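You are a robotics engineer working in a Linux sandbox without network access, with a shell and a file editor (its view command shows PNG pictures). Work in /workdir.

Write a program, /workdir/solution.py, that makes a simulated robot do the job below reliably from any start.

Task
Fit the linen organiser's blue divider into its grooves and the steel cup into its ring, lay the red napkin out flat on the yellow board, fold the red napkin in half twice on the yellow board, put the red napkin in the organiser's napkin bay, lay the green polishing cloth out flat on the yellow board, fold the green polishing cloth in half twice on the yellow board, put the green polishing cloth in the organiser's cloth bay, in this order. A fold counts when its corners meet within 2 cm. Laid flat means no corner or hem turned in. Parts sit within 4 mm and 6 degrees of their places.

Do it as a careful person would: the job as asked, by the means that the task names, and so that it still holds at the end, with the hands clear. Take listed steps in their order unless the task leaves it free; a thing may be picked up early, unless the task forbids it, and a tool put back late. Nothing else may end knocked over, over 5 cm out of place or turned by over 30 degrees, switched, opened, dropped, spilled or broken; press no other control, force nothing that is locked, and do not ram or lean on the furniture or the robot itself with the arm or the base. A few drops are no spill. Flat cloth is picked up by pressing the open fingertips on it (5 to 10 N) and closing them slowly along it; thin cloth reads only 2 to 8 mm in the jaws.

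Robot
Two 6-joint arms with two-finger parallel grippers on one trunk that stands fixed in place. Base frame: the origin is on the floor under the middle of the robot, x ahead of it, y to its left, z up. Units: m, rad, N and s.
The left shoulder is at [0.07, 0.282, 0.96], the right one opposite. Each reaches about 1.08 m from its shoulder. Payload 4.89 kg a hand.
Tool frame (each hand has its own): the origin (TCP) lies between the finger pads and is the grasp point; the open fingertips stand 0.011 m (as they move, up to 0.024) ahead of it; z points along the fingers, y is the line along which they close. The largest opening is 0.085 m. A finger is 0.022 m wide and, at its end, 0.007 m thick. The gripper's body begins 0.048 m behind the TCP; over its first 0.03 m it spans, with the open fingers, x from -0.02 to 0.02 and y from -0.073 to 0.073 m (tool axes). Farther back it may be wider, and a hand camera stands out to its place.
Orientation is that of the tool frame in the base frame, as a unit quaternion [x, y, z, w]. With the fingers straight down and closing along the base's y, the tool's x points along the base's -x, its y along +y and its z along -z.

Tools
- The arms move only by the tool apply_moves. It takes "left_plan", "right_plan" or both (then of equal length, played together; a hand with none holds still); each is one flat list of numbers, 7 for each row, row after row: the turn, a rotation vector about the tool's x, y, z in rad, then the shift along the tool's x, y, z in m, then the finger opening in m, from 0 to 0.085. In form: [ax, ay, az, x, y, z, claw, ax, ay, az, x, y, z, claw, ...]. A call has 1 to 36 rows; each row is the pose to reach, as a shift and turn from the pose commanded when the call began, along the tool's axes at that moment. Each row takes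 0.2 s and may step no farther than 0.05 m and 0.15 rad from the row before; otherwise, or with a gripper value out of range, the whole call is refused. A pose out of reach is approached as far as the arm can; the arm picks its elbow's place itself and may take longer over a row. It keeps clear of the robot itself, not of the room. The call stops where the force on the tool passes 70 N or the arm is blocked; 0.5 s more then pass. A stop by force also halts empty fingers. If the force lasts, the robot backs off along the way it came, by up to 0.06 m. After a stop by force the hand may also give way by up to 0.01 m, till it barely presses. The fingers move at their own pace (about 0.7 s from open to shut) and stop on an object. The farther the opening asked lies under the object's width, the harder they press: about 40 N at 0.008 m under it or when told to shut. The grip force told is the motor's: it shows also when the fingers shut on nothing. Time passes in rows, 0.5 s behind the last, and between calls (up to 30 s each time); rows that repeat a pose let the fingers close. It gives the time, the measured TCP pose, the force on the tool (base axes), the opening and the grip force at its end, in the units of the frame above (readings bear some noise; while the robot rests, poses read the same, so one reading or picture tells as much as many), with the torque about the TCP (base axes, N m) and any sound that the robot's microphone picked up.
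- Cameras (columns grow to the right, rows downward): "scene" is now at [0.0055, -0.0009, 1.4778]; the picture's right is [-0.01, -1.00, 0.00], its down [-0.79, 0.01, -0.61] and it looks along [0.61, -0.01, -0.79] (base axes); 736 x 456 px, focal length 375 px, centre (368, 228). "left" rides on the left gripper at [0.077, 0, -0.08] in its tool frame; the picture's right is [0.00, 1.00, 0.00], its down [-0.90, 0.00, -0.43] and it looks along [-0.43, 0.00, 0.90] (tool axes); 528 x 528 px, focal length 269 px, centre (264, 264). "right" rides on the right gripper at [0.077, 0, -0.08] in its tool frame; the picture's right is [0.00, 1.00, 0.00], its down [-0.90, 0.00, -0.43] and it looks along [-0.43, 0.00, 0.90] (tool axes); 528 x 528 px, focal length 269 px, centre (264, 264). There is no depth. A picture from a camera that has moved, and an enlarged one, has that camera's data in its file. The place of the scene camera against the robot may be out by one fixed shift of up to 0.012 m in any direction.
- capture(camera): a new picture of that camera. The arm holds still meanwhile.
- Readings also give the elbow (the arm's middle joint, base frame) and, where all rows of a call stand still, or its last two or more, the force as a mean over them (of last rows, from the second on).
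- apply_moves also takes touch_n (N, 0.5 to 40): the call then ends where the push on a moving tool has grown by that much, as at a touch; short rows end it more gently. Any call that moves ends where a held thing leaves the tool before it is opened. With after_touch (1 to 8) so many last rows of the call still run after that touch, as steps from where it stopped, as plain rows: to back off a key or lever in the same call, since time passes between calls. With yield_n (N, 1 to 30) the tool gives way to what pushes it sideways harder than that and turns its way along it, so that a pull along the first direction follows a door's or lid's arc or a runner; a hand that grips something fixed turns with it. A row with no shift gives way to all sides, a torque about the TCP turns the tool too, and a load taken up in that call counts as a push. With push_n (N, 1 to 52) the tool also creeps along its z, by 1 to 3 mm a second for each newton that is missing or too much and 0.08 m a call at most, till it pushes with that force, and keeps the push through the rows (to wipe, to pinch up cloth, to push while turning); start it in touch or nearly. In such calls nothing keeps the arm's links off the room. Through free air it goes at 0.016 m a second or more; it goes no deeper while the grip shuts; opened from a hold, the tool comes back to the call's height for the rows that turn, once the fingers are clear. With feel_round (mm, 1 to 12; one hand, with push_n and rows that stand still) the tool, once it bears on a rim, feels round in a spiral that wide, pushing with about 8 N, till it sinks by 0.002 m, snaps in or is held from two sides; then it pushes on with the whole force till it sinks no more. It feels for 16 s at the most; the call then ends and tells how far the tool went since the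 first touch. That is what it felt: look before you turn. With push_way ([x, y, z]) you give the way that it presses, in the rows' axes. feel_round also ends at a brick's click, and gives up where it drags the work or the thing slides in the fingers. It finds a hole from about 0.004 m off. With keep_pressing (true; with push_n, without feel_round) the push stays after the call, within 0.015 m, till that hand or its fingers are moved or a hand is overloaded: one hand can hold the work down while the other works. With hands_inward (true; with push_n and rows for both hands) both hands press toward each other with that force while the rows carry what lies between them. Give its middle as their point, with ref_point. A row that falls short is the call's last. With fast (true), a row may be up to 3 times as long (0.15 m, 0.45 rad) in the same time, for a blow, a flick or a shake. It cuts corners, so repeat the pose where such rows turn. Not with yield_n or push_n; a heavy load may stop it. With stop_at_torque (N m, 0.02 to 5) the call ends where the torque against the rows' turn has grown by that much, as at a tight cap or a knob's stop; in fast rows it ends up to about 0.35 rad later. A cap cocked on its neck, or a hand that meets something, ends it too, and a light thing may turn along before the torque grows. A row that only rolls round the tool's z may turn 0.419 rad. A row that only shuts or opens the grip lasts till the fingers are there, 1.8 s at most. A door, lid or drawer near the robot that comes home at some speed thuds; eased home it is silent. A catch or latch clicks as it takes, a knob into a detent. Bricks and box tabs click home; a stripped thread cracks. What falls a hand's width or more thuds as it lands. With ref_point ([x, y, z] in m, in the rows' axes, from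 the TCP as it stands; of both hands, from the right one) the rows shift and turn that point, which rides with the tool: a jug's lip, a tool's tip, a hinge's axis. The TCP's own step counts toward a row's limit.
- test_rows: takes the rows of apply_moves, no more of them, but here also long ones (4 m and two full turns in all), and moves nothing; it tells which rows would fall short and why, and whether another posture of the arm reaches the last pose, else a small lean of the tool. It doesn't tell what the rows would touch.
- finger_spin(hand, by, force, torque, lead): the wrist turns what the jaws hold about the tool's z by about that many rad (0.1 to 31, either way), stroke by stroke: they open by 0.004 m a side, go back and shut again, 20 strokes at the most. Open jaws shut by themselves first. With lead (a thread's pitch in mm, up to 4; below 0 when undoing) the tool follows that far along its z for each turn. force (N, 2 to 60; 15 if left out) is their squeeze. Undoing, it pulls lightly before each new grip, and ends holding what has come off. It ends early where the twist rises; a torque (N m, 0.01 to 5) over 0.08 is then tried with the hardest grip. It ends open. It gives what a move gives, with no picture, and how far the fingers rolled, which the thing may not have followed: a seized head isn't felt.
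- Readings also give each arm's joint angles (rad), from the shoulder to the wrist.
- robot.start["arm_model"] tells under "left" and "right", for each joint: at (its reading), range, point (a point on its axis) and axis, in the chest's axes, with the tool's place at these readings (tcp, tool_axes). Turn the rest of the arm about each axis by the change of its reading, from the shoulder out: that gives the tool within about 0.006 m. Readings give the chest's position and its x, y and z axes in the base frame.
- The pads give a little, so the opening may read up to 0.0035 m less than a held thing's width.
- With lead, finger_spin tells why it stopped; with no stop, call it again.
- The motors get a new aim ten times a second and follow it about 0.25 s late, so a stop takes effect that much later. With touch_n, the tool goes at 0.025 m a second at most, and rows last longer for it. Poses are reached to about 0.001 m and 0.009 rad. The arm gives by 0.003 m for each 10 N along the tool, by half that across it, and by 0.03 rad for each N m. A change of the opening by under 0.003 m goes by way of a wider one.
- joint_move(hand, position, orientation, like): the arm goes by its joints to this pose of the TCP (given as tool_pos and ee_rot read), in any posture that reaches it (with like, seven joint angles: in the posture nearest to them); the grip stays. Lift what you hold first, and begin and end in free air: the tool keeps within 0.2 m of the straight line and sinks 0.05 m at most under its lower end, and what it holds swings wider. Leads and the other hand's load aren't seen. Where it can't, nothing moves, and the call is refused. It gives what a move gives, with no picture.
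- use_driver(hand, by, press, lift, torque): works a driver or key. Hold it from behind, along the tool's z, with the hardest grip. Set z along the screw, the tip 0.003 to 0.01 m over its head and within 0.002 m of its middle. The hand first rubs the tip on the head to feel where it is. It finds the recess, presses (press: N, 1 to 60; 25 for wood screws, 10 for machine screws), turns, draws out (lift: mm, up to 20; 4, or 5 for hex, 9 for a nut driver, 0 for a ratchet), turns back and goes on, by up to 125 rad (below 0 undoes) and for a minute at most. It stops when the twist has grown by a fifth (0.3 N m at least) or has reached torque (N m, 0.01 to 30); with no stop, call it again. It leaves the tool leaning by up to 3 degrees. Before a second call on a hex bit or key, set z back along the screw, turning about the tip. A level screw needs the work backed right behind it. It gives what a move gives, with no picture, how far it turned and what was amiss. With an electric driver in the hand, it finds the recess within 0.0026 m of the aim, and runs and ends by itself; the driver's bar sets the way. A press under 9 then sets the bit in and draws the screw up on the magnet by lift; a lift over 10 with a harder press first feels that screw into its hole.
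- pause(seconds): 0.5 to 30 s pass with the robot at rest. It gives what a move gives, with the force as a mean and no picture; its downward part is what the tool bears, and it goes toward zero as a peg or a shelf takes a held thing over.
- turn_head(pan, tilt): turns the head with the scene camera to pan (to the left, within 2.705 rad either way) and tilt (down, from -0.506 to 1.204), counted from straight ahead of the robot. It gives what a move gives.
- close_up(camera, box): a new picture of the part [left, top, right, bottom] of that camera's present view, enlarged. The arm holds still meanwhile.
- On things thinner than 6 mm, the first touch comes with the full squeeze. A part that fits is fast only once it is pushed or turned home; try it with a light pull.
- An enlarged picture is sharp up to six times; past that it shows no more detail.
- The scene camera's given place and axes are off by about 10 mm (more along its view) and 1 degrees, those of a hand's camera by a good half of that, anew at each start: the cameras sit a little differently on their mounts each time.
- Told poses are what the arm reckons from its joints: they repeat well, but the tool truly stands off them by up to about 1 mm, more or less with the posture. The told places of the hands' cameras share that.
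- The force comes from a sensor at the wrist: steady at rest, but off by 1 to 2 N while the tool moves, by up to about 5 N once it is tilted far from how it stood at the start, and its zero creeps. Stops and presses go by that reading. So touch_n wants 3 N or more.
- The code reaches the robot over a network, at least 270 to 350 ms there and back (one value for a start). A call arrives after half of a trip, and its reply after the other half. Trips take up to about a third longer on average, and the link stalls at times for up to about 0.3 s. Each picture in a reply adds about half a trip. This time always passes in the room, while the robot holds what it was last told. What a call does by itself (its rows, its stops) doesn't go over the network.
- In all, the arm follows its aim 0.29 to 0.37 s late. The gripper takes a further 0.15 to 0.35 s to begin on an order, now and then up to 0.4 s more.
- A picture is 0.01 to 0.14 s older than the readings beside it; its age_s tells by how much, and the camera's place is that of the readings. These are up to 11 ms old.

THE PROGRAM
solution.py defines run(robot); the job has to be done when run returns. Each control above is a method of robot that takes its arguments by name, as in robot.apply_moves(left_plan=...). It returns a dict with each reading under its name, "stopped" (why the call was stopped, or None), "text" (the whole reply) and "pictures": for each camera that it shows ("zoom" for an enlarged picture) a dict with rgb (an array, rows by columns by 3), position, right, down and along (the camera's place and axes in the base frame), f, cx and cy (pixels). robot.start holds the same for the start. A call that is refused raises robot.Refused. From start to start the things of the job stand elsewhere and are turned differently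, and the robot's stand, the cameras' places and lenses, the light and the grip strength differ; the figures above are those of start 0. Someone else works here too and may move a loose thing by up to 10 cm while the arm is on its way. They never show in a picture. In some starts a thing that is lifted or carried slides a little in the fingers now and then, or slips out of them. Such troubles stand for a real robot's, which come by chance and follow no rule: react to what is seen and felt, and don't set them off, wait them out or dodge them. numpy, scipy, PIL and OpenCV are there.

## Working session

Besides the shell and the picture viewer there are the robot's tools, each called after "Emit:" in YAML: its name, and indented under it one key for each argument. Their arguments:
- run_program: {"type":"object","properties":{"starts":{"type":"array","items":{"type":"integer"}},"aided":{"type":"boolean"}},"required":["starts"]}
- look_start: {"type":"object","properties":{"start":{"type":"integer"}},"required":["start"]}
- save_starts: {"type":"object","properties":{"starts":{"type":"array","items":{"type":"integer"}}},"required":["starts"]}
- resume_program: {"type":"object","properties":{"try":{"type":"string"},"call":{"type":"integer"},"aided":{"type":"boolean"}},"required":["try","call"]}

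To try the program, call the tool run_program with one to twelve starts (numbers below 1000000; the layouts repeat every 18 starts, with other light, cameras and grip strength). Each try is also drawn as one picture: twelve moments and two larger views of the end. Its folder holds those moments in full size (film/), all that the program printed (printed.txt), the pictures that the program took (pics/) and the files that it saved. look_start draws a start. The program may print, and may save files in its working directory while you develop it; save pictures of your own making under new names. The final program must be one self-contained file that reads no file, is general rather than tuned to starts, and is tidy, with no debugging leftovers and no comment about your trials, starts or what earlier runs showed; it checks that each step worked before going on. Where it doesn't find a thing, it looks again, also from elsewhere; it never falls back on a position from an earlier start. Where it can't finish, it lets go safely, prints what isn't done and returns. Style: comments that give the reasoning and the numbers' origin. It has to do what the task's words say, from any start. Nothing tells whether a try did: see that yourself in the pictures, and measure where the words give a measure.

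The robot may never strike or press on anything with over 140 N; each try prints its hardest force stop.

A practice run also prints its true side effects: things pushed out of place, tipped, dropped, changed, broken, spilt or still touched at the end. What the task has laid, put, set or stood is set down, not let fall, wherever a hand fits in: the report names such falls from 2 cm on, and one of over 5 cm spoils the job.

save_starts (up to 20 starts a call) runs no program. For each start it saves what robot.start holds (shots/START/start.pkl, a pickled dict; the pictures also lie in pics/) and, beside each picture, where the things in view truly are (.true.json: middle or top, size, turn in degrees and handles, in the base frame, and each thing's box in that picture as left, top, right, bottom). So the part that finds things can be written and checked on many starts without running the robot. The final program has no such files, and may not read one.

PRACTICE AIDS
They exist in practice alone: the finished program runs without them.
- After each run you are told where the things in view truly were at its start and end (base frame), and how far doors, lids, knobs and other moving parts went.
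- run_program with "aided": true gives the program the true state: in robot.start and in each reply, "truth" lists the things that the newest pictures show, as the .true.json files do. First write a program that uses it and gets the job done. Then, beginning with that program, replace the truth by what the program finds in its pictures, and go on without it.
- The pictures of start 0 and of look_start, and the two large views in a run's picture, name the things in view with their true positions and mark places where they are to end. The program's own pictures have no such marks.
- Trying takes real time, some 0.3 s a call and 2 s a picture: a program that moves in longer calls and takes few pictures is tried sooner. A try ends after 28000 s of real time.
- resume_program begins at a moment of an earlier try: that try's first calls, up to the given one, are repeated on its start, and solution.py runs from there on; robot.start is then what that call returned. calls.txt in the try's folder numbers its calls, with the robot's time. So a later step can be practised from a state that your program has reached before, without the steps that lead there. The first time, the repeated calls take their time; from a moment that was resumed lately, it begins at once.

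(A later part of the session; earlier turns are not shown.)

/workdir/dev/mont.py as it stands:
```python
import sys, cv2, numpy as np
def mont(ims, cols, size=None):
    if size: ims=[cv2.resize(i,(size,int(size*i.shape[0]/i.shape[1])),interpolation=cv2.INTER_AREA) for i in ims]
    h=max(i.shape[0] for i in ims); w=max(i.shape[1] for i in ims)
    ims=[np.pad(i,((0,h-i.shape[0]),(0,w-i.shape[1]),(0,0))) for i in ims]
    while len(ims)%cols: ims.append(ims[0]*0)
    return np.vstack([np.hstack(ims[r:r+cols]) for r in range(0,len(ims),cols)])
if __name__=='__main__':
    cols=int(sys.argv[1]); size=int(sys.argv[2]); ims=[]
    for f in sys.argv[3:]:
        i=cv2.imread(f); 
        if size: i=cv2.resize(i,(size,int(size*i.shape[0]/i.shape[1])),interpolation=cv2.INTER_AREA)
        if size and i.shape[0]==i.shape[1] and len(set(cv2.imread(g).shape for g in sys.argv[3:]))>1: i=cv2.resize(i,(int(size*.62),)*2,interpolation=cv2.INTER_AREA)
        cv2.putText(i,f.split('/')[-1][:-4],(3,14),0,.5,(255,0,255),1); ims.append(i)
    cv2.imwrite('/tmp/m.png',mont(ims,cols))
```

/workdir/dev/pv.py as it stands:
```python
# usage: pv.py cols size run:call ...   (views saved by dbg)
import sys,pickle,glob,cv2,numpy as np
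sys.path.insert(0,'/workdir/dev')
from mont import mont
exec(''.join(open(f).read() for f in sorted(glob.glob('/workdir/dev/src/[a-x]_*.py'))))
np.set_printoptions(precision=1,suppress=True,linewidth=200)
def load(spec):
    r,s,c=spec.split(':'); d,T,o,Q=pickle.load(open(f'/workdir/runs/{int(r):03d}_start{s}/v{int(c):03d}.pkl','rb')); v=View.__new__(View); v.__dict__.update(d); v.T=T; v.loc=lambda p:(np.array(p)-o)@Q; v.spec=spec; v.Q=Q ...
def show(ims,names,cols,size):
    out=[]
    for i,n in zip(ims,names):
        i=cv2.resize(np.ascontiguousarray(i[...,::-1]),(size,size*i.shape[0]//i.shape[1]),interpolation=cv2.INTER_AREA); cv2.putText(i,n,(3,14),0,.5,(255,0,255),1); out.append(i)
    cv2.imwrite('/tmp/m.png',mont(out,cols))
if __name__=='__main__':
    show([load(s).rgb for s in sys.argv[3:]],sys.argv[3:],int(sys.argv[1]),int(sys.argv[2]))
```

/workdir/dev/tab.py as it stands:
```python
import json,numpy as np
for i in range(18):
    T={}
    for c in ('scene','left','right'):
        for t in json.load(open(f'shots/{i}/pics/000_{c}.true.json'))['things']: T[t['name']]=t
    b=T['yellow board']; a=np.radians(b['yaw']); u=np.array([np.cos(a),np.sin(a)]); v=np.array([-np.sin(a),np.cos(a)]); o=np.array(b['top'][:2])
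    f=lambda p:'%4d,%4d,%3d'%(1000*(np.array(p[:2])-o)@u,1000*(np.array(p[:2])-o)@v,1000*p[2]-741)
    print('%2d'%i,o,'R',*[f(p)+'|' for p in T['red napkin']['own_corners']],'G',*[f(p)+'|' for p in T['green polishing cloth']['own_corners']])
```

Emit:
run_program:
  starts: [144,147,149,152,154,157]
  aided: true

```text
start 144: the program ran to its end; ended at 411 s after 178 calls; force stops 0; side effects: none; picture: runs/048_start144/film.png
truly, at the start (base frame, m): divider middle [0.856, 0.049, 0.773], turned -47.0 degrees; straw cup middle [0.77, 0.16, 0.775], turned 129.0 degrees; red napkin middle [0.476, 0.061, 0.739], its own corners [[0.304, 0.094, 0.717], [0.448, -0.091, 0.698], [0.644, 0.02, 0.747], [0.512, 0.231, 0.741]], 100% lying open; yellow board top [0.721, -0.081, 0.744], turned -45.0 degrees; organiser's napkin bay top [0.87, -0.3, 0.745], turned -45.0 degrees; green polishing cloth middle [0.612, 0.219, 0.739], its own corners [[0.43, 0.203, 0.715], [0.611, 0.035, 0.745], [0.792, 0.225, 0.741], [0.616, 0.388, 0.709]], 100% lying open; organiser's cloth bay top [0.993, -0.177, 0.745], turned -45.0 degrees
truly, at the end (base frame, m): divider middle [0.932, -0.238, 0.772], turned -45.0 degrees; straw cup middle [0.953, -0.053, 0.78], turned 118.0 degrees; red napkin middle [0.662, -0.151, 0.742], its own corners [[0.496, -0.133, 0.705], [0.686, -0.225, 0.745], [0.832, -0.165, 0.746], [0.665, 0.02, 0.745]], 91% lying open; yellow board top [0.721, -0.081, 0.744], turned -45.0 degrees; organiser's napkin bay top [0.87, -0.3, 0.745], turned -45.0 degrees; green polishing cloth middle [0.533, 0.198, 0.727], its own corners [[0.373, 0.13, 0.687], [0.555, 0.025, 0.741], [0.701, 0.244, 0.741], [0.556, 0.312, 0.635]], 76%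 lying open; organiser's cloth bay top [0.993, -0.177, 0.745], turned -45.0 degrees; divider rest middle [0.87, 0.036, 0.75], turned -48.0 degrees; linen organiser middle [0.911, -0.217, 0.757], turned -45.0 degrees; valve spring middle [1.004, 0.099, 0.763], turned 135.0 degrees

start 147: the program ran to its end; ended at 298 s after 129 calls; force stops 0; side effects: none; picture: runs/048_start147/film.png
truly, at the start (base frame, m): divider middle [0.796, 0.122, 0.773], turned -44.0 degrees; straw cup middle [0.684, 0.228, 0.775], turned 147.0 degrees; red napkin middle [0.421, 0.115, 0.74], its own corners [[0.251, 0.095, 0.709], [0.443, -0.061, 0.74], [0.592, 0.143, 0.746], [0.39, 0.287, 0.74]], 100% lying open; yellow board top [0.651, -0.01, 0.744], turned -45.0 degrees; organiser's napkin bay top [0.799, -0.229, 0.745], turned -45.0 degrees; green polishing cloth middle [0.553, 0.311, 0.738], its own corners [[0.377, 0.292, 0.707], [0.549, 0.128, 0.742], [0.733, 0.314, 0.741], [0.562, 0.476, 0.703]], 98% lying open; organiser's cloth bay top [0.922, -0.106, 0.745], turned -45.0 degrees; linen organiser middle [0.84, -0.147, 0.757], turned -45.0 degrees; measure leaflet middle [0.885, 0.529, 0.873], turned 45.0 degrees; divider rest middle [0.796, 0.122, 0.75], turned -44.0 degrees
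truly, at the end (base frame, m): divider middle [0.862, -0.169, 0.772], turned -45.0 degrees; straw cup middle [0.881, 0.016, 0.78], turned 149.0 degrees; red napkin middle [0.436, 0.068, 0.739], its own corners [[0.348, 0.019, 0.647], [0.536, -0.075, 0.745], [0.569, 0.142, 0.741], [0.331, 0.205, 0.741]], 87% lying open; yellow board top [0.651, -0.01, 0.744], turned -45.0 degrees; green polishing cloth middle [0.581, 0.297, 0.741], its own corners [[0.393, 0.315, 0.732], [0.56, 0.118, 0.741], [0.761, 0.274, 0.741], [0.599, 0.474, 0.727]], 100% lying open; organiser's cloth bay top [0.922, -0.106, 0.745], turned -45.0 degrees; divider rest middle [0.797, 0.121, 0.75], turned -44.0 degrees; linen organiser middle [0.84, -0.147, 0.757], turned -45.0 degrees

start 149: the program ran to its end; ended at 271 s after 121 calls; force stops 0; side effects: none; picture: runs/048_start149/film.png
truly, at the start (base frame, m): divider middle [0.833, -0.058, 0.773], turned -44.0 degrees; straw cup middle [0.792, 0.057, 0.775], turned -61.0 degrees; red napkin middle [0.436, -0.057, 0.739], its own corners [[0.256, -0.037, 0.73], [0.433, -0.208, 0.694], [0.607, -0.079, 0.748], [0.452, 0.116, 0.741]], 100% lying open; yellow board top [0.686, -0.187, 0.744], turned -45.0 degrees; organiser's napkin bay top [0.834, -0.406, 0.745], turned -45.0 degrees; green polishing cloth middle [0.574, 0.106, 0.74], its own corners [[0.385, 0.086, 0.733], [0.585, -0.077, 0.747], [0.754, 0.123, 0.741], [0.567, 0.275, 0.708]], 100% lying open; organiser's cloth bay top [0.957, -0.283, 0.745], turned -45.0 degrees; linen organiser middle [0.875, -0.324, 0.757], turned -45.0 degrees
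truly, at the end (base frame, m): divider middle [0.896, -0.345, 0.772], turned -45.0 degrees; straw cup middle [0.917, -0.161, 0.78], turned -78.0 degrees; red napkin middle [0.456, -0.159, 0.726], its own corners [[0.425, -0.157, 0.593], [0.525, -0.196, 0.747], [0.592, -0.098, 0.745], [0.352, -0.031, 0.741]], 62% lying open; yellow board top [0.686, -0.187, 0.744], turned -45.0 degrees; green polishing cloth middle [0.502, 0.089, 0.729], its own corners [[0.345, 0.032, 0.681], [0.513, -0.087, 0.742], [0.674, 0.121, 0.741], [0.528, 0.214, 0.649]], 79% lying open; organiser's cloth bay top [0.958, -0.284, 0.745], turned -45.0 degrees; linen organiser middle [0.875, -0.324, 0.757], turned -45.0 degrees; divider rest middle [0.833, -0.058, 0.75], turned -44.0 degrees; valve spring middle [0.969, -0.007, 0.763], turned 135.0 degrees; chamber seal middle [1.029, -0.067, 0.761], turned 135.0 degrees; drying board middle [1.029, -0.011, 0.756], turned 45.0 degrees; plunger middle [1.025, 0.049, 0.777], turned 135.0 degrees; chamber seal middle [1.085, -0.011, 0.761], turned 135.0 degrees

start 152: the program ran to its end; ended at 580 s after 222 calls; force stops 0; side effects: none; picture: runs/048_start152/film.png
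truly, at the start (base frame, m): divider middle [0.911, 0.092, 0.773], turned -51.0 degrees; straw cup middle [0.788, 0.189, 0.775], turned 136.0 degrees; red napkin middle [0.517, 0.116, 0.74], its own corners [[0.341, 0.119, 0.717], [0.5, -0.06, 0.739], [0.69, 0.106, 0.741], [0.527, 0.288, 0.729]], 100% lying open; yellow board top [0.757, -0.045, 0.744], turned -45.0 degrees; organiser's napkin bay top [0.905, -0.264, 0.745], turned -45.0 degrees; green polishing cloth middle [0.656, 0.266, 0.739], its own corners [[0.473, 0.259, 0.716], [0.647, 0.082, 0.742], [0.837, 0.263, 0.741], [0.666, 0.436, 0.71]], 100% lying open; organiser's cloth bay top [1.028, -0.141, 0.745], turned -45.0 degrees; divider rest middle [0.911, 0.092, 0.75], turned -51.0 degrees; linen organiser middle [0.946, -0.182, 0.757], turned -45.0 degrees
truly, at the end (base frame, m): divider middle [0.968, -0.202, 0.772], turned -45.0 degrees; straw cup middle [0.801, 0.05, 0.783], turned 124.0 degrees; red napkin middle [0.518, 0.116, 0.74], its own corners [[0.343, 0.121, 0.717], [0.5, -0.06, 0.739], [0.69, 0.105, 0.741], [0.527, 0.291, 0.736]], 100% lying open; yellow board top [0.757, -0.045, 0.744], turned -45.0 degrees; organiser's napkin bay top [0.906, -0.264, 0.745], turned -45.0 degrees; green polishing cloth middle [0.741, 0.129, 0.744], its own corners [[0.585, 0.23, 0.742], [0.65, -0.021, 0.745], [0.856, 0.017, 0.745], [0.844, 0.275, 0.741]], 95% lying open; organiser's cloth bay top [1.029, -0.141, 0.745], turned -45.0 degrees; divider rest middle [0.913, 0.091, 0.75], turned -51.0 degrees; linen organiser middle [0.946, -0.182, 0.757], turned -45.0 degrees; drying board middle [1.1, 0.131, 0.756], turned 45.0 degrees; chamber seal middle [1.156, 0.131, 0.761], turned 135.0 degrees

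start 154: the program ran to its end; ended at 356 s after 152 calls; force stops 0; side effects: none; picture: runs/048_start154/film.png
truly, at the start (base frame, m): divider middle [0.873, 0.197, 0.773], turned -35.0 degrees; straw cup middle [0.781, 0.291, 0.775], turned 131.0 degrees; red napkin middle [0.486, 0.181, 0.74], its own corners [[0.324, 0.174, 0.699], [0.504, 0.006, 0.732], [0.657, 0.204, 0.747], [0.459, 0.354, 0.74]], 100% lying open; yellow board top [0.721, 0.061, 0.744], turned -45.0 degrees; organiser's napkin bay top [0.87, -0.158, 0.745], turned -45.0 degrees; green polishing cloth middle [0.616, 0.353, 0.74], its own corners [[0.426, 0.345, 0.734], [0.615, 0.169, 0.746], [0.797, 0.359, 0.741], [0.61, 0.532, 0.724]], 100% lying open; organiser's cloth bay top [0.993, -0.035, 0.745], turned -45.0 degrees; divider rest middle [0.873, 0.197, 0.75], turned -35.0 degrees
truly, at the end (base frame, m): divider middle [0.931, -0.098, 0.772], turned -45.0 degrees; straw cup middle [0.95, 0.087, 0.78], turned 130.0 degrees; red napkin middle [0.497, 0.124, 0.738], its own corners [[0.44, 0.074, 0.626], [0.595, 0.049, 0.745], [0.619, 0.2, 0.741], [0.379, 0.247, 0.741]], 72% lying open; yellow board top [0.721, 0.061, 0.744], turned -45.0 degrees; organiser's napkin bay top [0.87, -0.159, 0.745], turned -45.0 degrees; green polishing cloth middle [0.606, 0.361, 0.738], its own corners [[0.441, 0.35, 0.693], [0.583, 0.179, 0.742], [0.785, 0.347, 0.741], [0.623, 0.537, 0.72]], 98% lying open; organiser's cloth bay top [0.993, -0.036, 0.745], turned -45.0 degrees; divider rest middle [0.892, 0.182, 0.75], turned -37.0 degrees; linen organiser middle [0.91, -0.077, 0.757], turned -45.0 degrees

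start 157: the program ran to its end; ended at 432 s after 196 calls; force stops 0; side effects: none; picture: runs/048_start157/film.png
truly, at the start (base frame, m): divider middle [0.826, 0.169, 0.773], turned -39.0 degrees; straw cup middle [0.732, 0.253, 0.775], turned 137.0 degrees; red napkin middle [0.433, 0.167, 0.739], its own corners [[0.251, 0.179, 0.734], [0.425, 0.002, 0.71], [0.605, 0.154, 0.746], [0.443, 0.341, 0.738]], 100% lying open; yellow board top [0.686, 0.025, 0.744], turned -45.0 degrees; organiser's napkin bay top [0.834, -0.194, 0.745], turned -45.0 degrees; green polishing cloth middle [0.593, 0.34, 0.739], its own corners [[0.408, 0.34, 0.721], [0.581, 0.156, 0.742], [0.774, 0.335, 0.741], [0.595, 0.504, 0.705]], 100% lying open; organiser's cloth bay top [0.957, -0.071, 0.745], turned -45.0 degrees; measure leaflet middle [0.92, 0.565, 0.873], turned 45.0 degrees; linen organiser middle [0.875, -0.111, 0.757], turned -45.0 degrees; divider rest middle [0.826, 0.169, 0.75], turned -39.0 degrees; valve spring middle [0.969, 0.205, 0.763], turned 135.0 degrees; plunger middle [1.025, 0.262, 0.777], turned 135.0 degrees
truly, at the end (base frame, m): divider middle [0.897, -0.134, 0.772], turned -45.0 degrees; straw cup middle [0.915, 0.052, 0.78], turned 142.0 degrees; red napkin middle [0.639, -0.023, 0.744], its own corners [[0.458, -0.028, 0.729], [0.656, -0.083, 0.745], [0.81, -0.027, 0.745], [0.635, 0.147, 0.745]], 97% lying open; yellow board top [0.686, 0.025, 0.744], turned -45.0 degrees; organiser's napkin bay top [0.835, -0.194, 0.745], turned -45.0 degrees; green polishing cloth middle [0.593, 0.34, 0.739], its own corners [[0.414, 0.334, 0.71], [0.578, 0.156, 0.741], [0.773, 0.332, 0.741], [0.596, 0.505, 0.706]], 100%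 lying open; organiser's cloth bay top [0.958, -0.071, 0.745], turned -45.0 degrees; divider rest middle [0.847, 0.149, 0.75], turned -41.0 degrees; linen organiser middle [0.875, -0.112, 0.757], turned -45.0 degrees; valve spring middle [0.969, 0.205, 0.763], turned 135.0 degrees; chamber seal middle [1.029, 0.145, 0.761], turned 135.0 degrees; drying board middle [1.029, 0.202, 0.756], turned 45.0 degrees; plunger middle [1.025, 0.262, 0.777], turned 135.0 degrees; chamber seal middle [1.085, 0.202, 0.761], turned 135.0 degrees
```

```bash
cd /workdir; for d in runs/048_*; do echo == $d; grep -av "as much as" $d/log.txt | cut -c1-150 | tail -32; done
```

```text
== runs/048_start144
  c117 scoop -412,-201,-74 -176,-187,-73 -171,0,-3 -397,4,-25 top 2 l 0.0
  c119 draw_out -412,-201,-75 -178,-188,-75 -170,-3,-3 -397,4,-25 top 2
 275 c119 lift_corner -0.192 -> None
     seen -256,-179 -160,-178 -168,-5 -313,-43
  c127 slide -423,-208,-83 -181,-185,-87 -175,-15,-3 -396,-10,-33 top 2
  c132 scoop -416,-199,-90 -174,-179,-63 -174,-20,-3 -396,-10,-33 top 7 l 2.0
     c133 TEXT left hand out of reach, approached as far as the arm can: row 22 (row 22: the arm would meet the other arm; short by 0.012 m and 0.035 
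  c135 draw_out -241,-188,-135 -64,-144,2 -136,19,2 -357,-94,-3 top 11
 319 c135 lift_corner -0.192 -> None
     c136 TEXT left hand out of reach, approached as far as the arm can: row 1 (row 1: the arm would meet the other arm; short by 0.012 m and 0.0 rad)
     c137 TEXT right hand out of reach, approached as far as the arm can: row 5 (row 5: the arm would meet the other arm; short by 0.011 m and 0.122 r
     c139 TEXT right hand out of reach, approached as far as the arm can: row 11 (row 11: the arm would meet the other arm; short by 0.003 m and 0.017
     c140 TEXT left hand out of reach, approached as far as the arm can: row 2 (row 2: the arm would meet the other arm; short by 0.038 m and 0.122 ra
     seen -190,-215 -49,-167 -138,19 -286,-64
  c146 slide -119,-176,-3 81,-89,1 126,79,2 -123,74,1 top 18
     seen -114,-173 126,-112 125,81 -120,74
  c152 slide -133,-136,1 85,-79,1 129,102,2 -120,114,1 top 14
     seen -131,-134 115,-101 131,100 -117,113
RES red flat c154 186 281 top 14
  c158 slide -118,-198,-39 80,-120,1 137,25,2 -111,31,1 top 10
     seen -108,-183 133,-153 137,27 -109,31
  c164 slide -123,-197,-39 75,-128,1 137,18,2 -111,30,1 top 9
     seen -112,-184 128,-160 136,20 -109,30
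  c170 slide -124,-196,-39 75,-128,1 137,18,2 -111,30,1 top 9
     seen -114,-183 127,-161 136,20 -110,30
  c176 slide -124,-196,-39 75,-128,1 137,18,2 -112,31,1 top 9
     seen -114,-183 126,-162 136,20 -111,29
RES .last['clock'], D['n']), name, *[s for s in map(fmt, a) if s != '.'], '->', fmt(r)); return r
  File "solution.py", line 965, in present
    raise Unfinished(f"the {colour} cloth's hem would not come to the table's edge")
<run_path>.Unfinished: the red cloth's hem would not come to the table's edge

== runs/048_start147
RES edge -0.176
     TRUE divider [260.5,38.3,28.2] yaw 0.1 tilt 0
 186 c78 free_cup [-145.0,192.0,0.0] -> None
     TRUE straw cup [143.5,181.5,36.2] yaw 14.1 tilt 0
RES parts c105
     seen -358,-184 -115,-179 -153,64 -393,25
  c111 slide -413,-206,-21 -169,-200,-15 -169,46,-3 -408,44,-25 top 1
  c116 scoop -413,-207,-22 -172,-204,15 -167,43,-3 -410,44,-20 top 15 l 1.7
     c117 TEXT left hand out of reach, approached as far as the arm can: row 22 (row 22: the arm would meet the other arm; short by 0.014 m and 0.035 
     c119 TEXT left hand out of reach, approached as far as the arm can: row 9 (row 9: the arm would meet the other arm; short by 0.004 m and 0.0 rad)
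  c119 draw_out -235,-194,-97 -35,-127,1 -166,49,-3 -378,-75,-3 top 29
 284 c119 lift_corner -0.192 -> None
     c120 TEXT left hand out of reach, approached as far as the arm can: row 1 (row 1: the arm would meet the other arm; short by 0.024 m and 0.0 rad)
     c121 TEXT right hand out of reach, approached as far as the arm can: row 6 (row 6: the arm would meet the other arm; short by 0.012 m and 0.14 ra
     c123 TEXT right hand out of reach, approached as far as the arm can: row 11 (row 11: the arm would meet the other arm; short by 0.009 m and 0.035
     c124 TEXT left hand out of reach, approached as far as the arm can: row 1 (row 1: the arm would meet the other arm; short by 0.024 m and 0.0 rad)
     seen -182,-216 -37,-130 -191,19 -281,-65
     c126 TEXT left hand out of reach, approached as far as the arm can: row 1 (row 1: the arm would meet the other arm; short by 0.024 m and 0.0 rad)
     c127 TEXT right hand out of reach, approached as far as the arm can: row 2 (row 2: the arm would meet the other arm; short by 0.021 m and 0.105 r
     c128 TEXT right hand out of reach, approached as far as the arm can: row 1 (row 1: the arm would meet the other arm; short by 0.029 m and 0.122 r
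RES ply = getattr(self.robot, control)(**arguments)
           ~~~~~~~~~~~~^^
Refused: row 1 steps farther than a row can; nothing moved

== runs/048_start149
  c88 slide -417,-198,-75 -171,-184,-72 -173,1,-3 -398,-3,-26 top 3
     c90 TEXT left hand out of reach, approached as far as the arm can: row 11 (row 11: the arm would meet the other arm; short by 0.023 m and 0.017 r
  c93 scoop -404,-195,-85 -159,-184,-53 -163,-16,-2 -400,-8,-22 top 10 l 0.0
     c95 TEXT left hand out of reach, approached as far as the arm can: row 3 (row 3: the arm would meet the other arm; short by 0.007 m and 0.0 rad)
  c95 draw_out -416,-194,-82 -171,-180,-86 -164,-17,-2 -400,-8,-22 top 1
 216 c95 lift_corner -0.192 -> None
     c96 TEXT left hand out of reach, approached as far as the arm can: row 1 (row 1: the arm would meet the other arm; short by 0.034 m and 0.0 rad)
     seen -274,-178 -167,-178 -163,-19 -330,-44
     c99 TEXT right hand out of reach, approached as far as the arm can: row 7 (row 7: the arm would meet the other arm; short by 0.006 m and 0.0 rad)
     c100 TEXT left hand out of reach, approached as far as the arm can: row 1 (row 1: the arm would meet the other arm; short by 0.028 m and 0.0 rad)
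  c103 slide -421,-195,-104 -174,-182,-101 -173,-32,-3 -398,-29,-33 top 2
     c105 TEXT left hand out of reach, approached as far as the arm can: row 11 (row 11: the arm would meet the other arm; short by 0.026 m and 0.017 
  c108 scoop -415,-187,-108 -169,-186,-79 -171,-37,-2 -399,-30,-33 top 7 l 2.0
     c109 TEXT left hand out of reach, approached as far as the arm can: row 21 (row 21: the arm would meet the other arm; short by 0.013 m and 0.035 
  c111 draw_out -207,-163,-151 -108,-120,3 -130,-3,1 -347,-126,-3 top 29
 259 c111 lift_corner -0.192 -> None
     c112 TEXT left hand out of reach, approached as far as the arm can: row 1 (row 1: the arm would meet the other arm; short by 0.005 m and 0.0 rad)
     c113 TEXT right hand out of reach, approached as far as the arm can: row 3 (row 3: the arm would meet the other arm; short by 0.012 m and 0.14 ra
     c115 TEXT right hand out of reach, approached as far as the arm can: row 2 (row 2: the arm would meet the other arm; short by 0.024 m and 0.122 r
     c116 TEXT left hand out of reach, approached as far as the arm can: row 1 (row 1: the arm would meet the other arm; short by 0.005 m and 0.0 rad)
     seen -198,-205 -54,-135 -131,-6 -269,-83
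     c118 TEXT left hand out of reach, approached as far as the arm can: row 1 (row 1: the arm would meet the other arm; short by 0.005 m and 0.0 rad)
     c119 TEXT right hand out of reach, approached as far as the arm can: row 2 (row 2: the arm would meet the other arm; short by 0.037 m and 0.122 r
     c120 TEXT right hand out of reach, approached as far as the arm can: row 1 (row 1: the arm would meet the other arm; short by 0.035 m and 0.105 r
RES ply = getattr(self.robot, control)(**arguments)
           ~~~~~~~~~~~~^^
Refused: row 1 steps farther than a row can; nothing moved

== runs/048_start152
RES edge -0.1768
     TRUE divider [260.3,37.0,27.9] yaw -0.2 tilt 0
     c71 TEXT left hand out of reach, approached as far as the arm can: row 18 (row 18: joint 3 at its end (1 is at the shoulder); short by 0.006 m an
     c75 TEXT left hand out of reach, approached as far as the arm can: row 1 (row 1: joint 3 at its end (1 is at the shoulder); short by 0.01 m and 0
 187 c75 free_cup [-142.0,187.0,0.0] -> None
     c76 TEXT left hand out of reach, approached as far as the arm can: row 1 (row 1: joint 3 at its end (1 is at the shoulder); short by 0.022 m and 
 244 c96 free_cup [-40.0,90.0,0.0] -> None
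 299 c117 free_cup [-30.0,86.0,0.0] -> None
 355 c138 free_cup [-31.0,83.0,0.0] -> None
 411 c159 free_cup [-32.0,82.0,0.0] -> None
 467 c180 free_cup [-58.0,89.0,0.0] -> None
 523 c201 free_cup [-26.0,102.0,0.0] -> None
 579 c222 free_cup [-40.0,97.0,0.0] -> None
RES solution.py", line 1108, in run
    parts.fit_cup(); true('straw cup'); save_state(eyes); log('RES parts c%d' % D['n'])
    ~~~~~~~~~~~~~^^
  File "solution.py", line 786, in fit_cup
    raise Unfinished('the cup would not go into its ring')
<run_path>.Unfinished: the cup would not go into its ring

== runs/048_start154
RES edge -0.1759
     TRUE divider [260.3,37.3,28.3] yaw -0.0 tilt 0
 203 c87 free_cup [-121.0,204.0,0.0] -> None
     TRUE straw cup [142.2,180.9,36.3] yaw -5.0 tilt 0
RES parts c116
     seen -362,-183 -121,-180 -147,55 -384,-5
  c122 slide -417,-200,-37 -168,-193,-34 -171,39,-3 -404,32,-29 top 1
  c127 scoop -416,-200,-37 -168,-186,-36 -171,37,-3 -404,32,-29 top 4 l 0.0
  c129 draw_out -417,-202,-38 -170,-192,-39 -168,33,-3 -405,31,-27 top 1
 300 c129 lift_corner -0.192 -> None
     seen -258,-180 -167,-182 -168,28 -338,3
  c137 slide -410,-204,-59 -175,-187,-55 -172,18,-3 -400,18,-32 top 1
  c142 scoop -409,-204,-59 -175,-180,-49 -172,18,-3 -400,18,-32 top 8 l 1.3
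     c143 TEXT left hand out of reach, approached as far as the arm can: row 23 (row 23: the arm would meet the other arm; short by 0.004 m and 0.017 
     c145 TEXT left hand out of reach, approached as far as the arm can: row 9 (row 9: the arm would meet the other arm; short by 0.004 m and 0.0 rad)
  c145 draw_out -209,-189,-118 -82,-97,1 -172,27,-3 -375,-110,-3 top 34
 344 c145 lift_corner -0.192 -> None
     c146 TEXT left hand out of reach, approached as far as the arm can: row 1 (row 1: the arm would meet the other arm; short by 0.029 m and 0.0 rad)
     seen -258,-183 -97,-179 -62,-111 -250,-3
     c149 TEXT right hand out of reach, approached as far as the arm can: row 5 (row 5: the arm would meet the other arm; short by 0.039 m and 0.0 rad
     c150 TEXT left hand out of reach, approached as far as the arm can: row 6 (row 6: the arm would meet the other arm; short by 0.02 m and 0.122 rad
     c151 TEXT left hand out of reach, approached as far as the arm can: row 1 (row 1: the arm would meet the other arm; short by 0.022 m and 0.122 ra
RES ply = getattr(self.robot, control)(**arguments)
           ~~~~~~~~~~~~^^
Refused: row 1 steps farther than a row can; nothing moved

== runs/048_start157
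     seen -275,-184 -59,-115 -161,34 -315,-92
  c124 slide -99,-204,-31 65,-96,2 126,59,2 -123,33,2 top 12
     seen -89,-194 142,-113 124,57 -122,31
  c130 slide -113,-199,-21 61,-96,2 124,57,2 -124,45,2 top 12
     seen -105,-193 135,-114 122,55 -124,41
  c136 slide -117,-199,-18 59,-96,2 124,56,2 -124,47,2 top 12
     seen -110,-194 132,-116 123,53 -123,44
  c142 slide -118,-199,-18 59,-96,2 123,55,2 -124,47,2 top 12
     seen -110,-194 132,-116 121,54 -124,44
  c148 slide -121,-197,-14 58,-96,2 125,54,2 -122,51,2 top 12
     seen -115,-194 130,-118 123,53 -122,47
  c154 slide -122,-198,-14 58,-96,2 125,53,2 -122,51,2 top 13
     seen -115,-195 129,-119 123,52 -122,48
  c160 slide -122,-198,-13 57,-97,2 125,53,2 -122,51,2 top 12
     seen -116,-194 131,-116 123,51 -122,47
  c166 slide -123,-197,-13 56,-96,2 125,53,2 -123,52,2 top 13
     seen -116,-194 130,-117 123,51 -122,48
  c172 slide -123,-197,-13 56,-96,2 125,53,2 -123,52,2 top 13
     seen -116,-194 130,-117 123,51 -122,49
  c178 slide -123,-197,-13 56,-96,2 125,53,2 -123,52,2 top 13
     seen -116,-194 130,-117 123,52 -121,49
  c184 slide -123,-197,-13 56,-96,2 126,52,2 -122,51,2 top 12
     seen -117,-194 129,-119 124,50 -122,48
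  c190 slide -123,-197,-14 56,-96,2 126,52,2 -122,51,2 top 12
     seen -116,-194 130,-118 123,50 -121,49
  c196 slide -123,-198,-14 56,-97,2 125,52,2 -122,51,2 top 12
RES  first < 1: corners = cloths.lay_out(colour); result('flat')
                            ~~~~~~~~~~~~~~^^^^^^^^
  File "solution.py", line 929, in lay_out
    raise Unfinished(f'the {colour} cloth would not lie flat on the board')
<run_path>.Unfinished: the red cloth would not lie flat on the board
```

```bash
cd /workdir; for s in 144 157 152; do head -14 runs/048_start$s/log.txt | cut -c1-150; done; ls runs/048_start147/v*.pkl runs/048_start157/v*.pkl runs/048_start144/v*.pkl| sed 's/.*start//' | tr '\n' ' '; cd dev; python3 tab.py
```

```text
     c8 TEXT stopped in row 10 (right hand): the force on the tool changed by as much as was asked; the commanded pose now lies on the row's line, as 
     c35 TEXT stopped in row 12 (right hand): the force on the tool changed by as much as was asked; the commanded pose now lies on the row's line, as
RES edge -0.1774
     c52 TEXT stopped in row 8 (right hand): the force on the tool changed by as much as was asked; the commanded pose now lies on the row's line, as 
     TRUE divider [259.1,36.5,27.9] yaw -0.2 tilt 0
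     c75 TEXT left hand out of reach, approached as far as the arm can: row 19 (row 19: joint 3 at its end (1 is at the shoulder); short by 0.004 m an
     c76 TEXT stopped in row 4 (left hand): the force on the tool changed by as much as was asked; the commanded pose now lies on the row's line, as f
     c79 TEXT left hand out of reach, approached as far as the arm can: row 2 (row 2: joint 3 at its end (1 is at the shoulder); short by 0.01 m and 0
 185 c79 free_cup [-137.0,204.0,0.0] -> None
     c80 TEXT left hand out of reach, approached as far as the arm can: row 1 (row 1: joint 3 at its end (1 is at the shoulder); short by 0.011 m and 
     c100 TEXT stopped in row 7 (right hand): the force on the tool changed by as much as was asked; the commanded pose now lies on the row's line, as
     TRUE straw cup [143.5,182.5,35.9] yaw -17.2 tilt 0
RES parts c105
     seen -404,-165 -179,-179 -127,16 -378,1
     c6 TEXT stopped in row 7 (right hand): the force on the tool changed by as much as was asked; the commanded pose now lies on the row's line, as f
     c33 TEXT stopped in row 12 (right hand): the force on the tool changed by as much as was asked; the commanded pose now lies on the row's line, as
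RES edge -0.1756
     c49 TEXT stopped in row 8 (left hand): the force on the tool changed by as much as was asked; the commanded pose now lies on the row's line, as f
     TRUE divider [262.1,37.3,29.1] yaw -0.0 tilt 0
     c72 TEXT stopped in row 4 (left hand): the force on the tool changed by as much as was asked; the commanded pose now lies on the row's line, as f
 177 c75 free_cup [-128.0,194.0,0.0] -> None
     c97 TEXT stopped in row 7 (left hand): the force on the tool changed by as much as was asked; the commanded pose now lies on the row's line, as f
     TRUE straw cup [143.4,181.6,37.1] yaw 7.0 tilt 0
RES parts c102
     seen -408,-191 -172,-179 -151,29 -391,30
  c108 slide -414,-194,-61 -166,-190,-56 -169,16,-2 -406,10,-26 top 4
  c113 scoop -405,-183,-72 -164,-186,-32 -169,12,-2 -407,5,-27 top 7 l 2.3
     c114 TEXT left hand out of reach, approached as far as the arm can: row 23 (row 23: the arm would meet the other arm; short by 0.01 m and 0.035 r
     c6 TEXT stopped in row 3 (right hand): the force on the tool changed by as much as was asked; the commanded pose now lies on the row's line, as f
     c33 TEXT stopped in row 12 (right hand): the force on the tool changed by as much as was asked; the commanded pose now lies on the row's line, as
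RES edge -0.1768
     c49 TEXT stopped in row 8 (left hand): the force on the tool changed by as much as was asked; the commanded pose now lies on the row's line, as f
     TRUE divider [260.3,37.0,27.9] yaw -0.2 tilt 0
     c71 TEXT left hand out of reach, approached as far as the arm can: row 18 (row 18: joint 3 at its end (1 is at the shoulder); short by 0.006 m an
     c72 TEXT stopped in row 4 (left hand): the force on the tool changed by as much as was asked; the commanded pose now lies on the row's line, as f
     c75 TEXT left hand out of reach, approached as far as the arm can: row 1 (row 1: joint 3 at its end (1 is at the shoulder); short by 0.01 m and 0
 187 c75 free_cup [-142.0,187.0,0.0] -> None
     c76 TEXT left hand out of reach, approached as far as the arm can: row 1 (row 1: joint 3 at its end (1 is at the shoulder); short by 0.022 m and 
     c93 TEXT stopped in row 4 (left hand): the force on the tool changed by as much as was asked; the commanded pose now lies on the row's line, as f
 244 c96 free_cup [-40.0,90.0,0.0] -> None
     c114 TEXT stopped in row 4 (left hand): the force on the tool changed by as much as was asked; the commanded pose now lies on the row's line, as 
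 299 c117 free_cup [-30.0,86.0,0.0] -> None
144/v001.pkl 144/v004.pkl 144/v011.pkl 144/v013.pkl 144/v015.pkl 144/v017.pkl 144/v019.pkl 144/v021.pkl 144/v024.pkl 144/v026.pkl 144/v028.pkl 144/v030.pkl 144/v032.pkl 144/v039.pkl 144/v042.pkl 144/v046.pkl 144/v048.pkl 144/v057.pkl 144/v060.pkl 144/v062.pkl 144/v064.pkl 144/v081.pkl 144/v083.pkl 144/v086.pkl 144/v088.pkl 144/v090.pkl 144/v092.pkl 144/v105.pkl 144/v108.pkl 144/v122.pkl 144/v138.pkl 144/v141.pkl 144/v148.pkl 144/v154.pkl 144/v160.pkl 144/v166.pkl 144/v172.pkl 144/v178.pkl 147/v001.pkl 147/v009.pkl 147/v011.pkl 147/v013.pkl 147/v015.pkl 147/v017.pkl 147/v019.pkl 147/v022.pkl 147/v024.pkl 147/v026.pkl 147/v028.pkl 147/v030.pkl 147/v037.pkl 147/v040.pkl 147/v044.pkl 147/v046.pkl 147/v056.pkl 147/v059.pkl 147/v061.pkl 147/v063.pkl 147/v080.pkl 147/v082.pkl 147/v085.pkl 147/v087.pkl 147/v089.pkl 147/v092.pkl 147/v105.pkl 147/v107.pkl 147/v122.pkl 147/v125.pkl 157/v001.pkl 157/v009.pkl 157/v011.pkl 157/v013.pkl 157/v015.pkl 157/v017.pkl 157/v019.pkl 157/v022.pkl 157/v024.pkl 157/v026.pkl 157/v028.pkl 157/v030.pkl 157/v037.pkl 157/v039.pkl 157/v043.pkl 157/v045.pkl 157/v054.pkl 157/v056.pkl 157/v058.pkl 157/v060.pkl 157/v077.pkl 157/v079.pkl 157/v082.pkl 157/v084.pkl 157/v086.pkl 157/v089.pkl 157/v102.pkl 157/v104.pkl 157/v119.pkl 157/v126.pkl 157/v132.pkl 157/v138.pkl 157/v144.pkl 157/v150.pkl 157/v156.pkl 157/v162.pkl 157/v168.pkl 157/v174.pkl 157/v180.pkl 157/v186.pkl 157/v192.pkl Traceback (most recent call last):
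  File "/workdir/dev/tab.py", line 5, in <module>
    for t in json.load(open(f'shots/{i}/pics/000_{c}.true.json'))['things']: T[t['name']]=t
                       ~~~~^^^^^^^^^^^^^^^^^^^^^^^^^^^^^^^^^^^^^
FileNotFoundError: [Errno 2] No such file or directory: 'shots/0/pics/000_scene.true.json'
```

View /workdir/runs/048_start157/film.png

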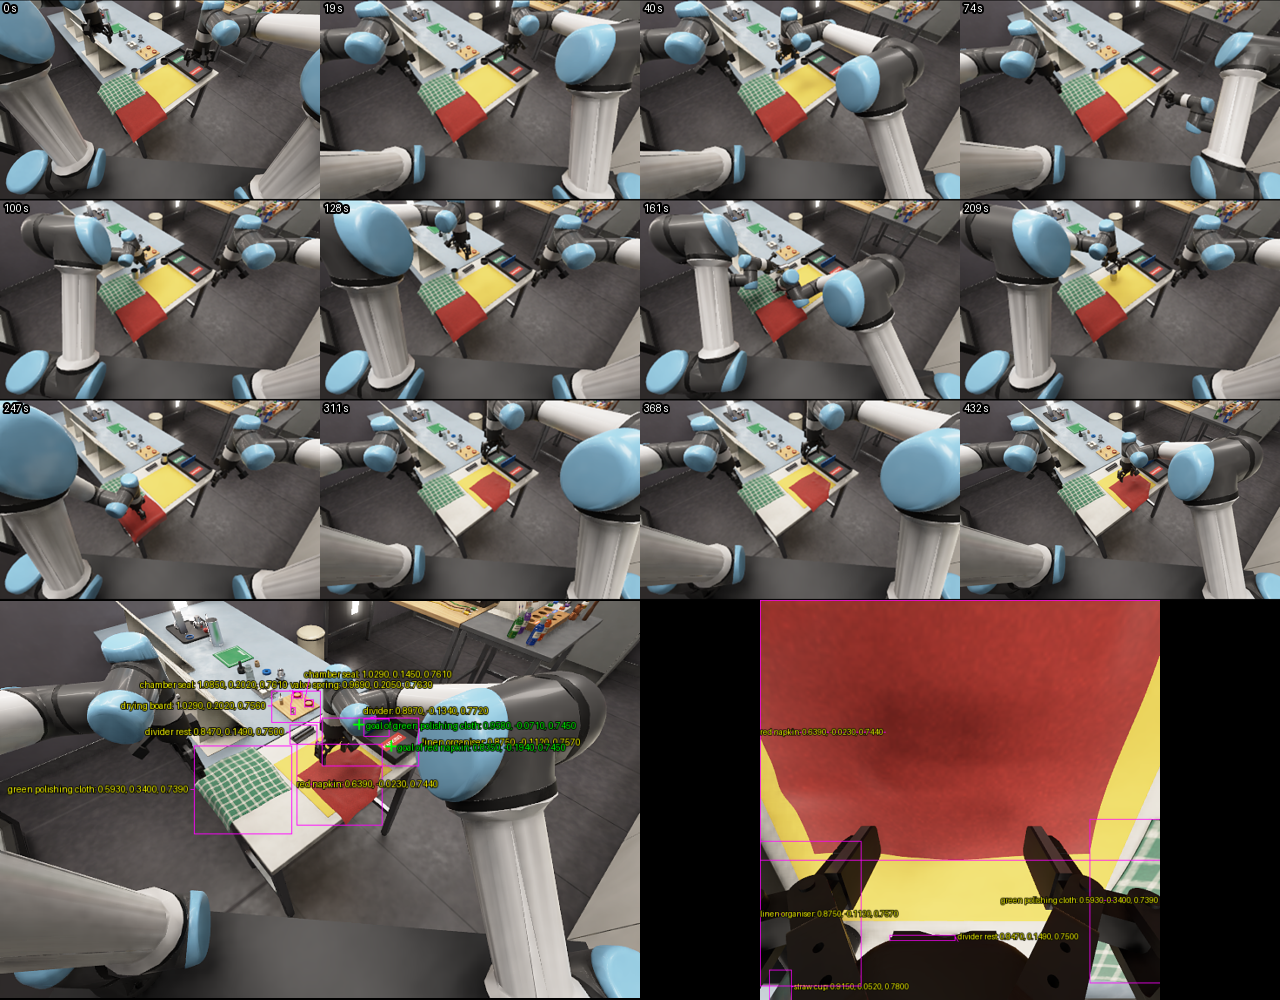

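```bash
cd /workdir; python3 dev/tab.py; cd dev; python3 pv.py 4 400 48:157:104 48:157:119 48:157:126 48:157:192 48:144:108 48:144:122 48:144:141 48:144:154; grep -n "def lift_hem" -A32 old_cloths.py; grep -n "def pinch" -A42 old_cloths.py
```

```text
 0 [ 0.721 -0.081] R -418,-171,-24| -185,-200,-43| -125,  16,  6| -368,  72,  0| G -406,  -4,-26| -159,   4,  4| -166, 266,  0| -405, 257,-32|
 1 [ 0.721 -0.01 ] R -365,-198,-40| -116,-193,-32| -124,  36,  4| -373,  26,  0| G -405,   0, -7| -147,  21,  6| -163, 283,  0| -408, 262,-30|
 2 [ 0.686 -0.045] R -403,-200,-14| -156,-198,-39| -134,  26,  7| -381,  46,  0| G -411,  19,-43| -182, -21,  0| -137, 236,  0| -393, 276, -9|
 3 [ 0.651 -0.01 ] R -357,-208,-32| -111,-183, -1| -149,  66,  5| -394,  25, -1| G -407,  19,-34| -169,  25,  1| -171, 287,  0| -406, 280,-38|
 4 [ 0.651 -0.081] R -372,-184,  0| -123,-183, -1| -120,  68,  4| -369,  67,  0| G -406,  33,-51| -188,  -5,  0| -146, 253,  0| -398, 284,-23|
 5 [ 0.686 -0.187] R -410,-197,-11| -164,-193,-47| -132,  20,  7| -379,  48,  0| G -405, -19, -8| -149,   6,  6| -171, 267,  0| -410, 242,-33|
 6 [0.651 0.061] R -379,-202,-35| -130,-197,-24| -143,  43,  7| -391,  28, -1| G -409,  16,-30| -167,  13,  2| -160, 276,  0| -406, 279,-26|
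 7 [ 0.686 -0.187] R -418,-175,-30| -187,-204,-36| -136,  23,  8| -381,  71,  0| G -417,  31,-34| -176,   0,  1| -139, 259,  0| -392, 284,-24|
 8 [ 0.757 -0.045] R -410,-178,-24| -171,-192, -2| -154,  59,  0| -398,  72,-12| G -415,  14,-25| -167,  12,  1| -161, 274,  0| -404, 275,-31|
 9 [ 0.721 -0.01 ] R -412,-194, -8| -165,-200,-20| -149,  43,  5| -395,  56, -5| G -412,  -7,-11| -156,  13,  4| -173, 274,  0| -408, 253,-38|
10 [0.721 0.061] R -360,-200,-42| -114,-192, -9| -146,  55,  6| -392,  21, -1| G -409,  -7, -7| -151,   1,  5| -156, 264,  0| -411, 254,-17|
11 [ 0.651 -0.151] R -376,-178,  0| -127,-190, -2| -111,  60,  4| -361,  72,  0| G -414,  24,-30| -169,   4,  1| -146, 263,  0| -400, 278,-23|
12 [ 0.651 -0.01 ] R -415,-193, -6| -168,-198,-42| -133,  23,  7| -380,  55,  0| G -392,  14,  1| -132,  12,  8| -126, 275,  0| -386, 276, -5|
13 [0.686 0.025] R -416,-198, -7| -168,-200,-31| -148,  33,  5| -395,  51, -3| G -419,  26,-20| -166,  18,  1| -156, 281,  0| -403, 274,-36|
14 [ 0.721 -0.081] R -406,-194,-31| -159,-195,-43| -142,  25,  6| -391,  40, -1| G -411, -15, -3| -153, -38,  5| -126, 222,  0| -385, 246,  0|
15 [ 0.651 -0.01 ] R -413,-204,-36| -165,-196,-33| -168,  33,  0| -408,  27,-22| G -417,  -7,-26| -169, -16,  1| -157, 245,  0| -410, 254,-19|
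16 [ 0.615 -0.116] R -412,-203, -8| -164,-199,-10| -164,  49,  0| -410,  47,-11| G -405, -12, -2| -146,   0,  6| -152, 261,  0| -409, 251,-11|
17 [0.651 0.061] R -406,-202,-29| -173,-200,-23| -163,  41,  0| -410,  48, -9| G -392, -17,  1| -134,  15,  6| -164, 276,  0| -411, 243,-24|
93:    def lift_hem(self, points):
94-        """Take the leading hem over the board's edge, where it would jam, by a ridge right behind it."""
95-        hands, claw, roll = self.hands, .05, .6
96-        lean = .25 if len(points) == 2 and points[1][1] - points[0][1] < .14 else 0
97-        spots = {hand: (point - U * claw / 2, heading(way, lean))
98-                 for hand, way, point in zip((RIGHT, LEFT), (V, -V), points)}
99-        if not self.pinch(spots, claw):
100-            return
101-        starts = {hand: (hands.pos(hand), hands.rot(hand)) for hand in spots}
102-        ahead = -BOARD[0] + .035 - min(point[0] for point, _ in starts.values())
103-        # The hem hangs out under the fingertips; rolled forward, they lay it down ahead of them.
104-        hands.go({hand: [(point + U * x + UP * z, spin(-V, roll * part) @ R, None) for x, z, part in
105-                         ((0, .02, .5), (ahead + .006, .022, 1), (ahead, .009, 1), (ahead, .006, 0))]
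106-                  for hand, (point, R) in starts.items()}, step=.01)
107-        self.sweep(spots, 0, claw, self.PINCH, -U)
108-        self.rise(*spots)
109-
110-    def hem_behind_edge(self, outline):
111-        """One or two places for the forward finger, at the ends of the stretch of hem that isn't on the board."""
112-        points, contour = [], np.float32(outline[:, :2])
113-        for v in np.arange(-BOARD[1] + .012, BOARD[1] - .01, .005):
114-            near = outline[np.abs(outline[:, 1] - v) < .002]
115-            if len(near) and near[:, 0].max() < -BOARD[0] + .016:
116-                u = min(near[:, 0].max() - .011, -BOARD[0] - .015)
117-                if all(cv2.pointPolygonTest(contour, (u - back, v), True) > .018 for back in (.02, .055)):
118-                    points.append(np.array([u, v, TABLE]))
119-        if len(points) > 15:
120-            return [points[0], points[-1]]
121-        return points[len(points) // 2:][:1] if len(points) > 2 else []
122-
123-    def stretch(self, corners, size):
124-        """Draw the two hems apart that lie too near each other."""
125-        sides = np.linalg.norm(np.roll(corners, -1, 0) - corners, axis=1)
66:    def pinch(self, spots, claw, force=PINCH):
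67-        """Gather up a ridge at each spot. True if each hand holds one; else they are smoothed out again."""
68-        hands = self.hands
69-        self.alight(spots, claw)
70-        self.sweep(spots, claw, 0, force)
71-        hands.grip(0, *spots)
72-        if all(hands.gap(hand) > .0008 for hand in spots):
73-            return True
74-        self.sweep(spots, 0, claw, self.PINCH)
75-        self.rise(*spots)
76-        return False
77-
78-    def rise(self, *raised):
79-        self.hands.go({hand: (self.hands.pos(hand) + UP * .05, None, None) for hand in raised}, step=.025)
80-
81-    def slide(self, moves):
82-        """Keep pressing, and draw the cloth along. Each hand's move is (its end place, its turn)."""
83-        hands, paths = self.hands, {}
84-        rows = max(max(np.linalg.norm(flat(end - hands.pos(hand))) / .012, abs(angle) / .05)
85-                   for hand, (end, angle) in moves.items())
86-        for hand, (end, angle) in moves.items():
87-            start, R = hands.pos(hand), hands.rot(hand)
88-            paths[hand] = [(start + flat(end - start) * part, spin(UP, angle * part) @ R, hands.claw[hand])
89-                           for part in np.r_[[0] * 3, np.linspace(0, 1, int(rows) + 3), 1]]
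90-        hands.play(paths, push_n=self.HOLD)
91-        self.rise(*moves)
92-
93-    def lift_hem(self, points):
94-        """Take the leading hem over the board's edge, where it would jam, by a ridge right behind it."""
95-        hands, claw, roll = self.hands, .05, .6
96-        lean = .25 if len(points) == 2 and points[1][1] - points[0][1] < .14 else 0
97-        spots = {hand: (point - U * claw / 2, heading(way, lean))
98-                 for hand, way, point in zip((RIGHT, LEFT), (V, -V), points)}
99-        if not self.pinch(spots, claw):
100-            return
101-        starts = {hand: (hands.pos(hand), hands.rot(hand)) for hand in spots}
102-        ahead = -BOARD[0] + .035 - min(point[0] for point, _ in starts.values())
103-        # The hem hangs out under the fingertips; rolled forward, they lay it down ahead of them.
104-        hands.go({hand: [(point + U * x + UP * z, spin(-V, roll * part) @ R, None) for x, z, part in
105-                         ((0, .02, .5), (ahead + .006, .022, 1), (ahead, .009, 1), (ahead, .006, 0))]
106-                  for hand, (point, R) in starts.items()}, step=.01)
107-        self.sweep(spots, 0, claw, self.PINCH, -U)
108-        self.rise(*spots)
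```

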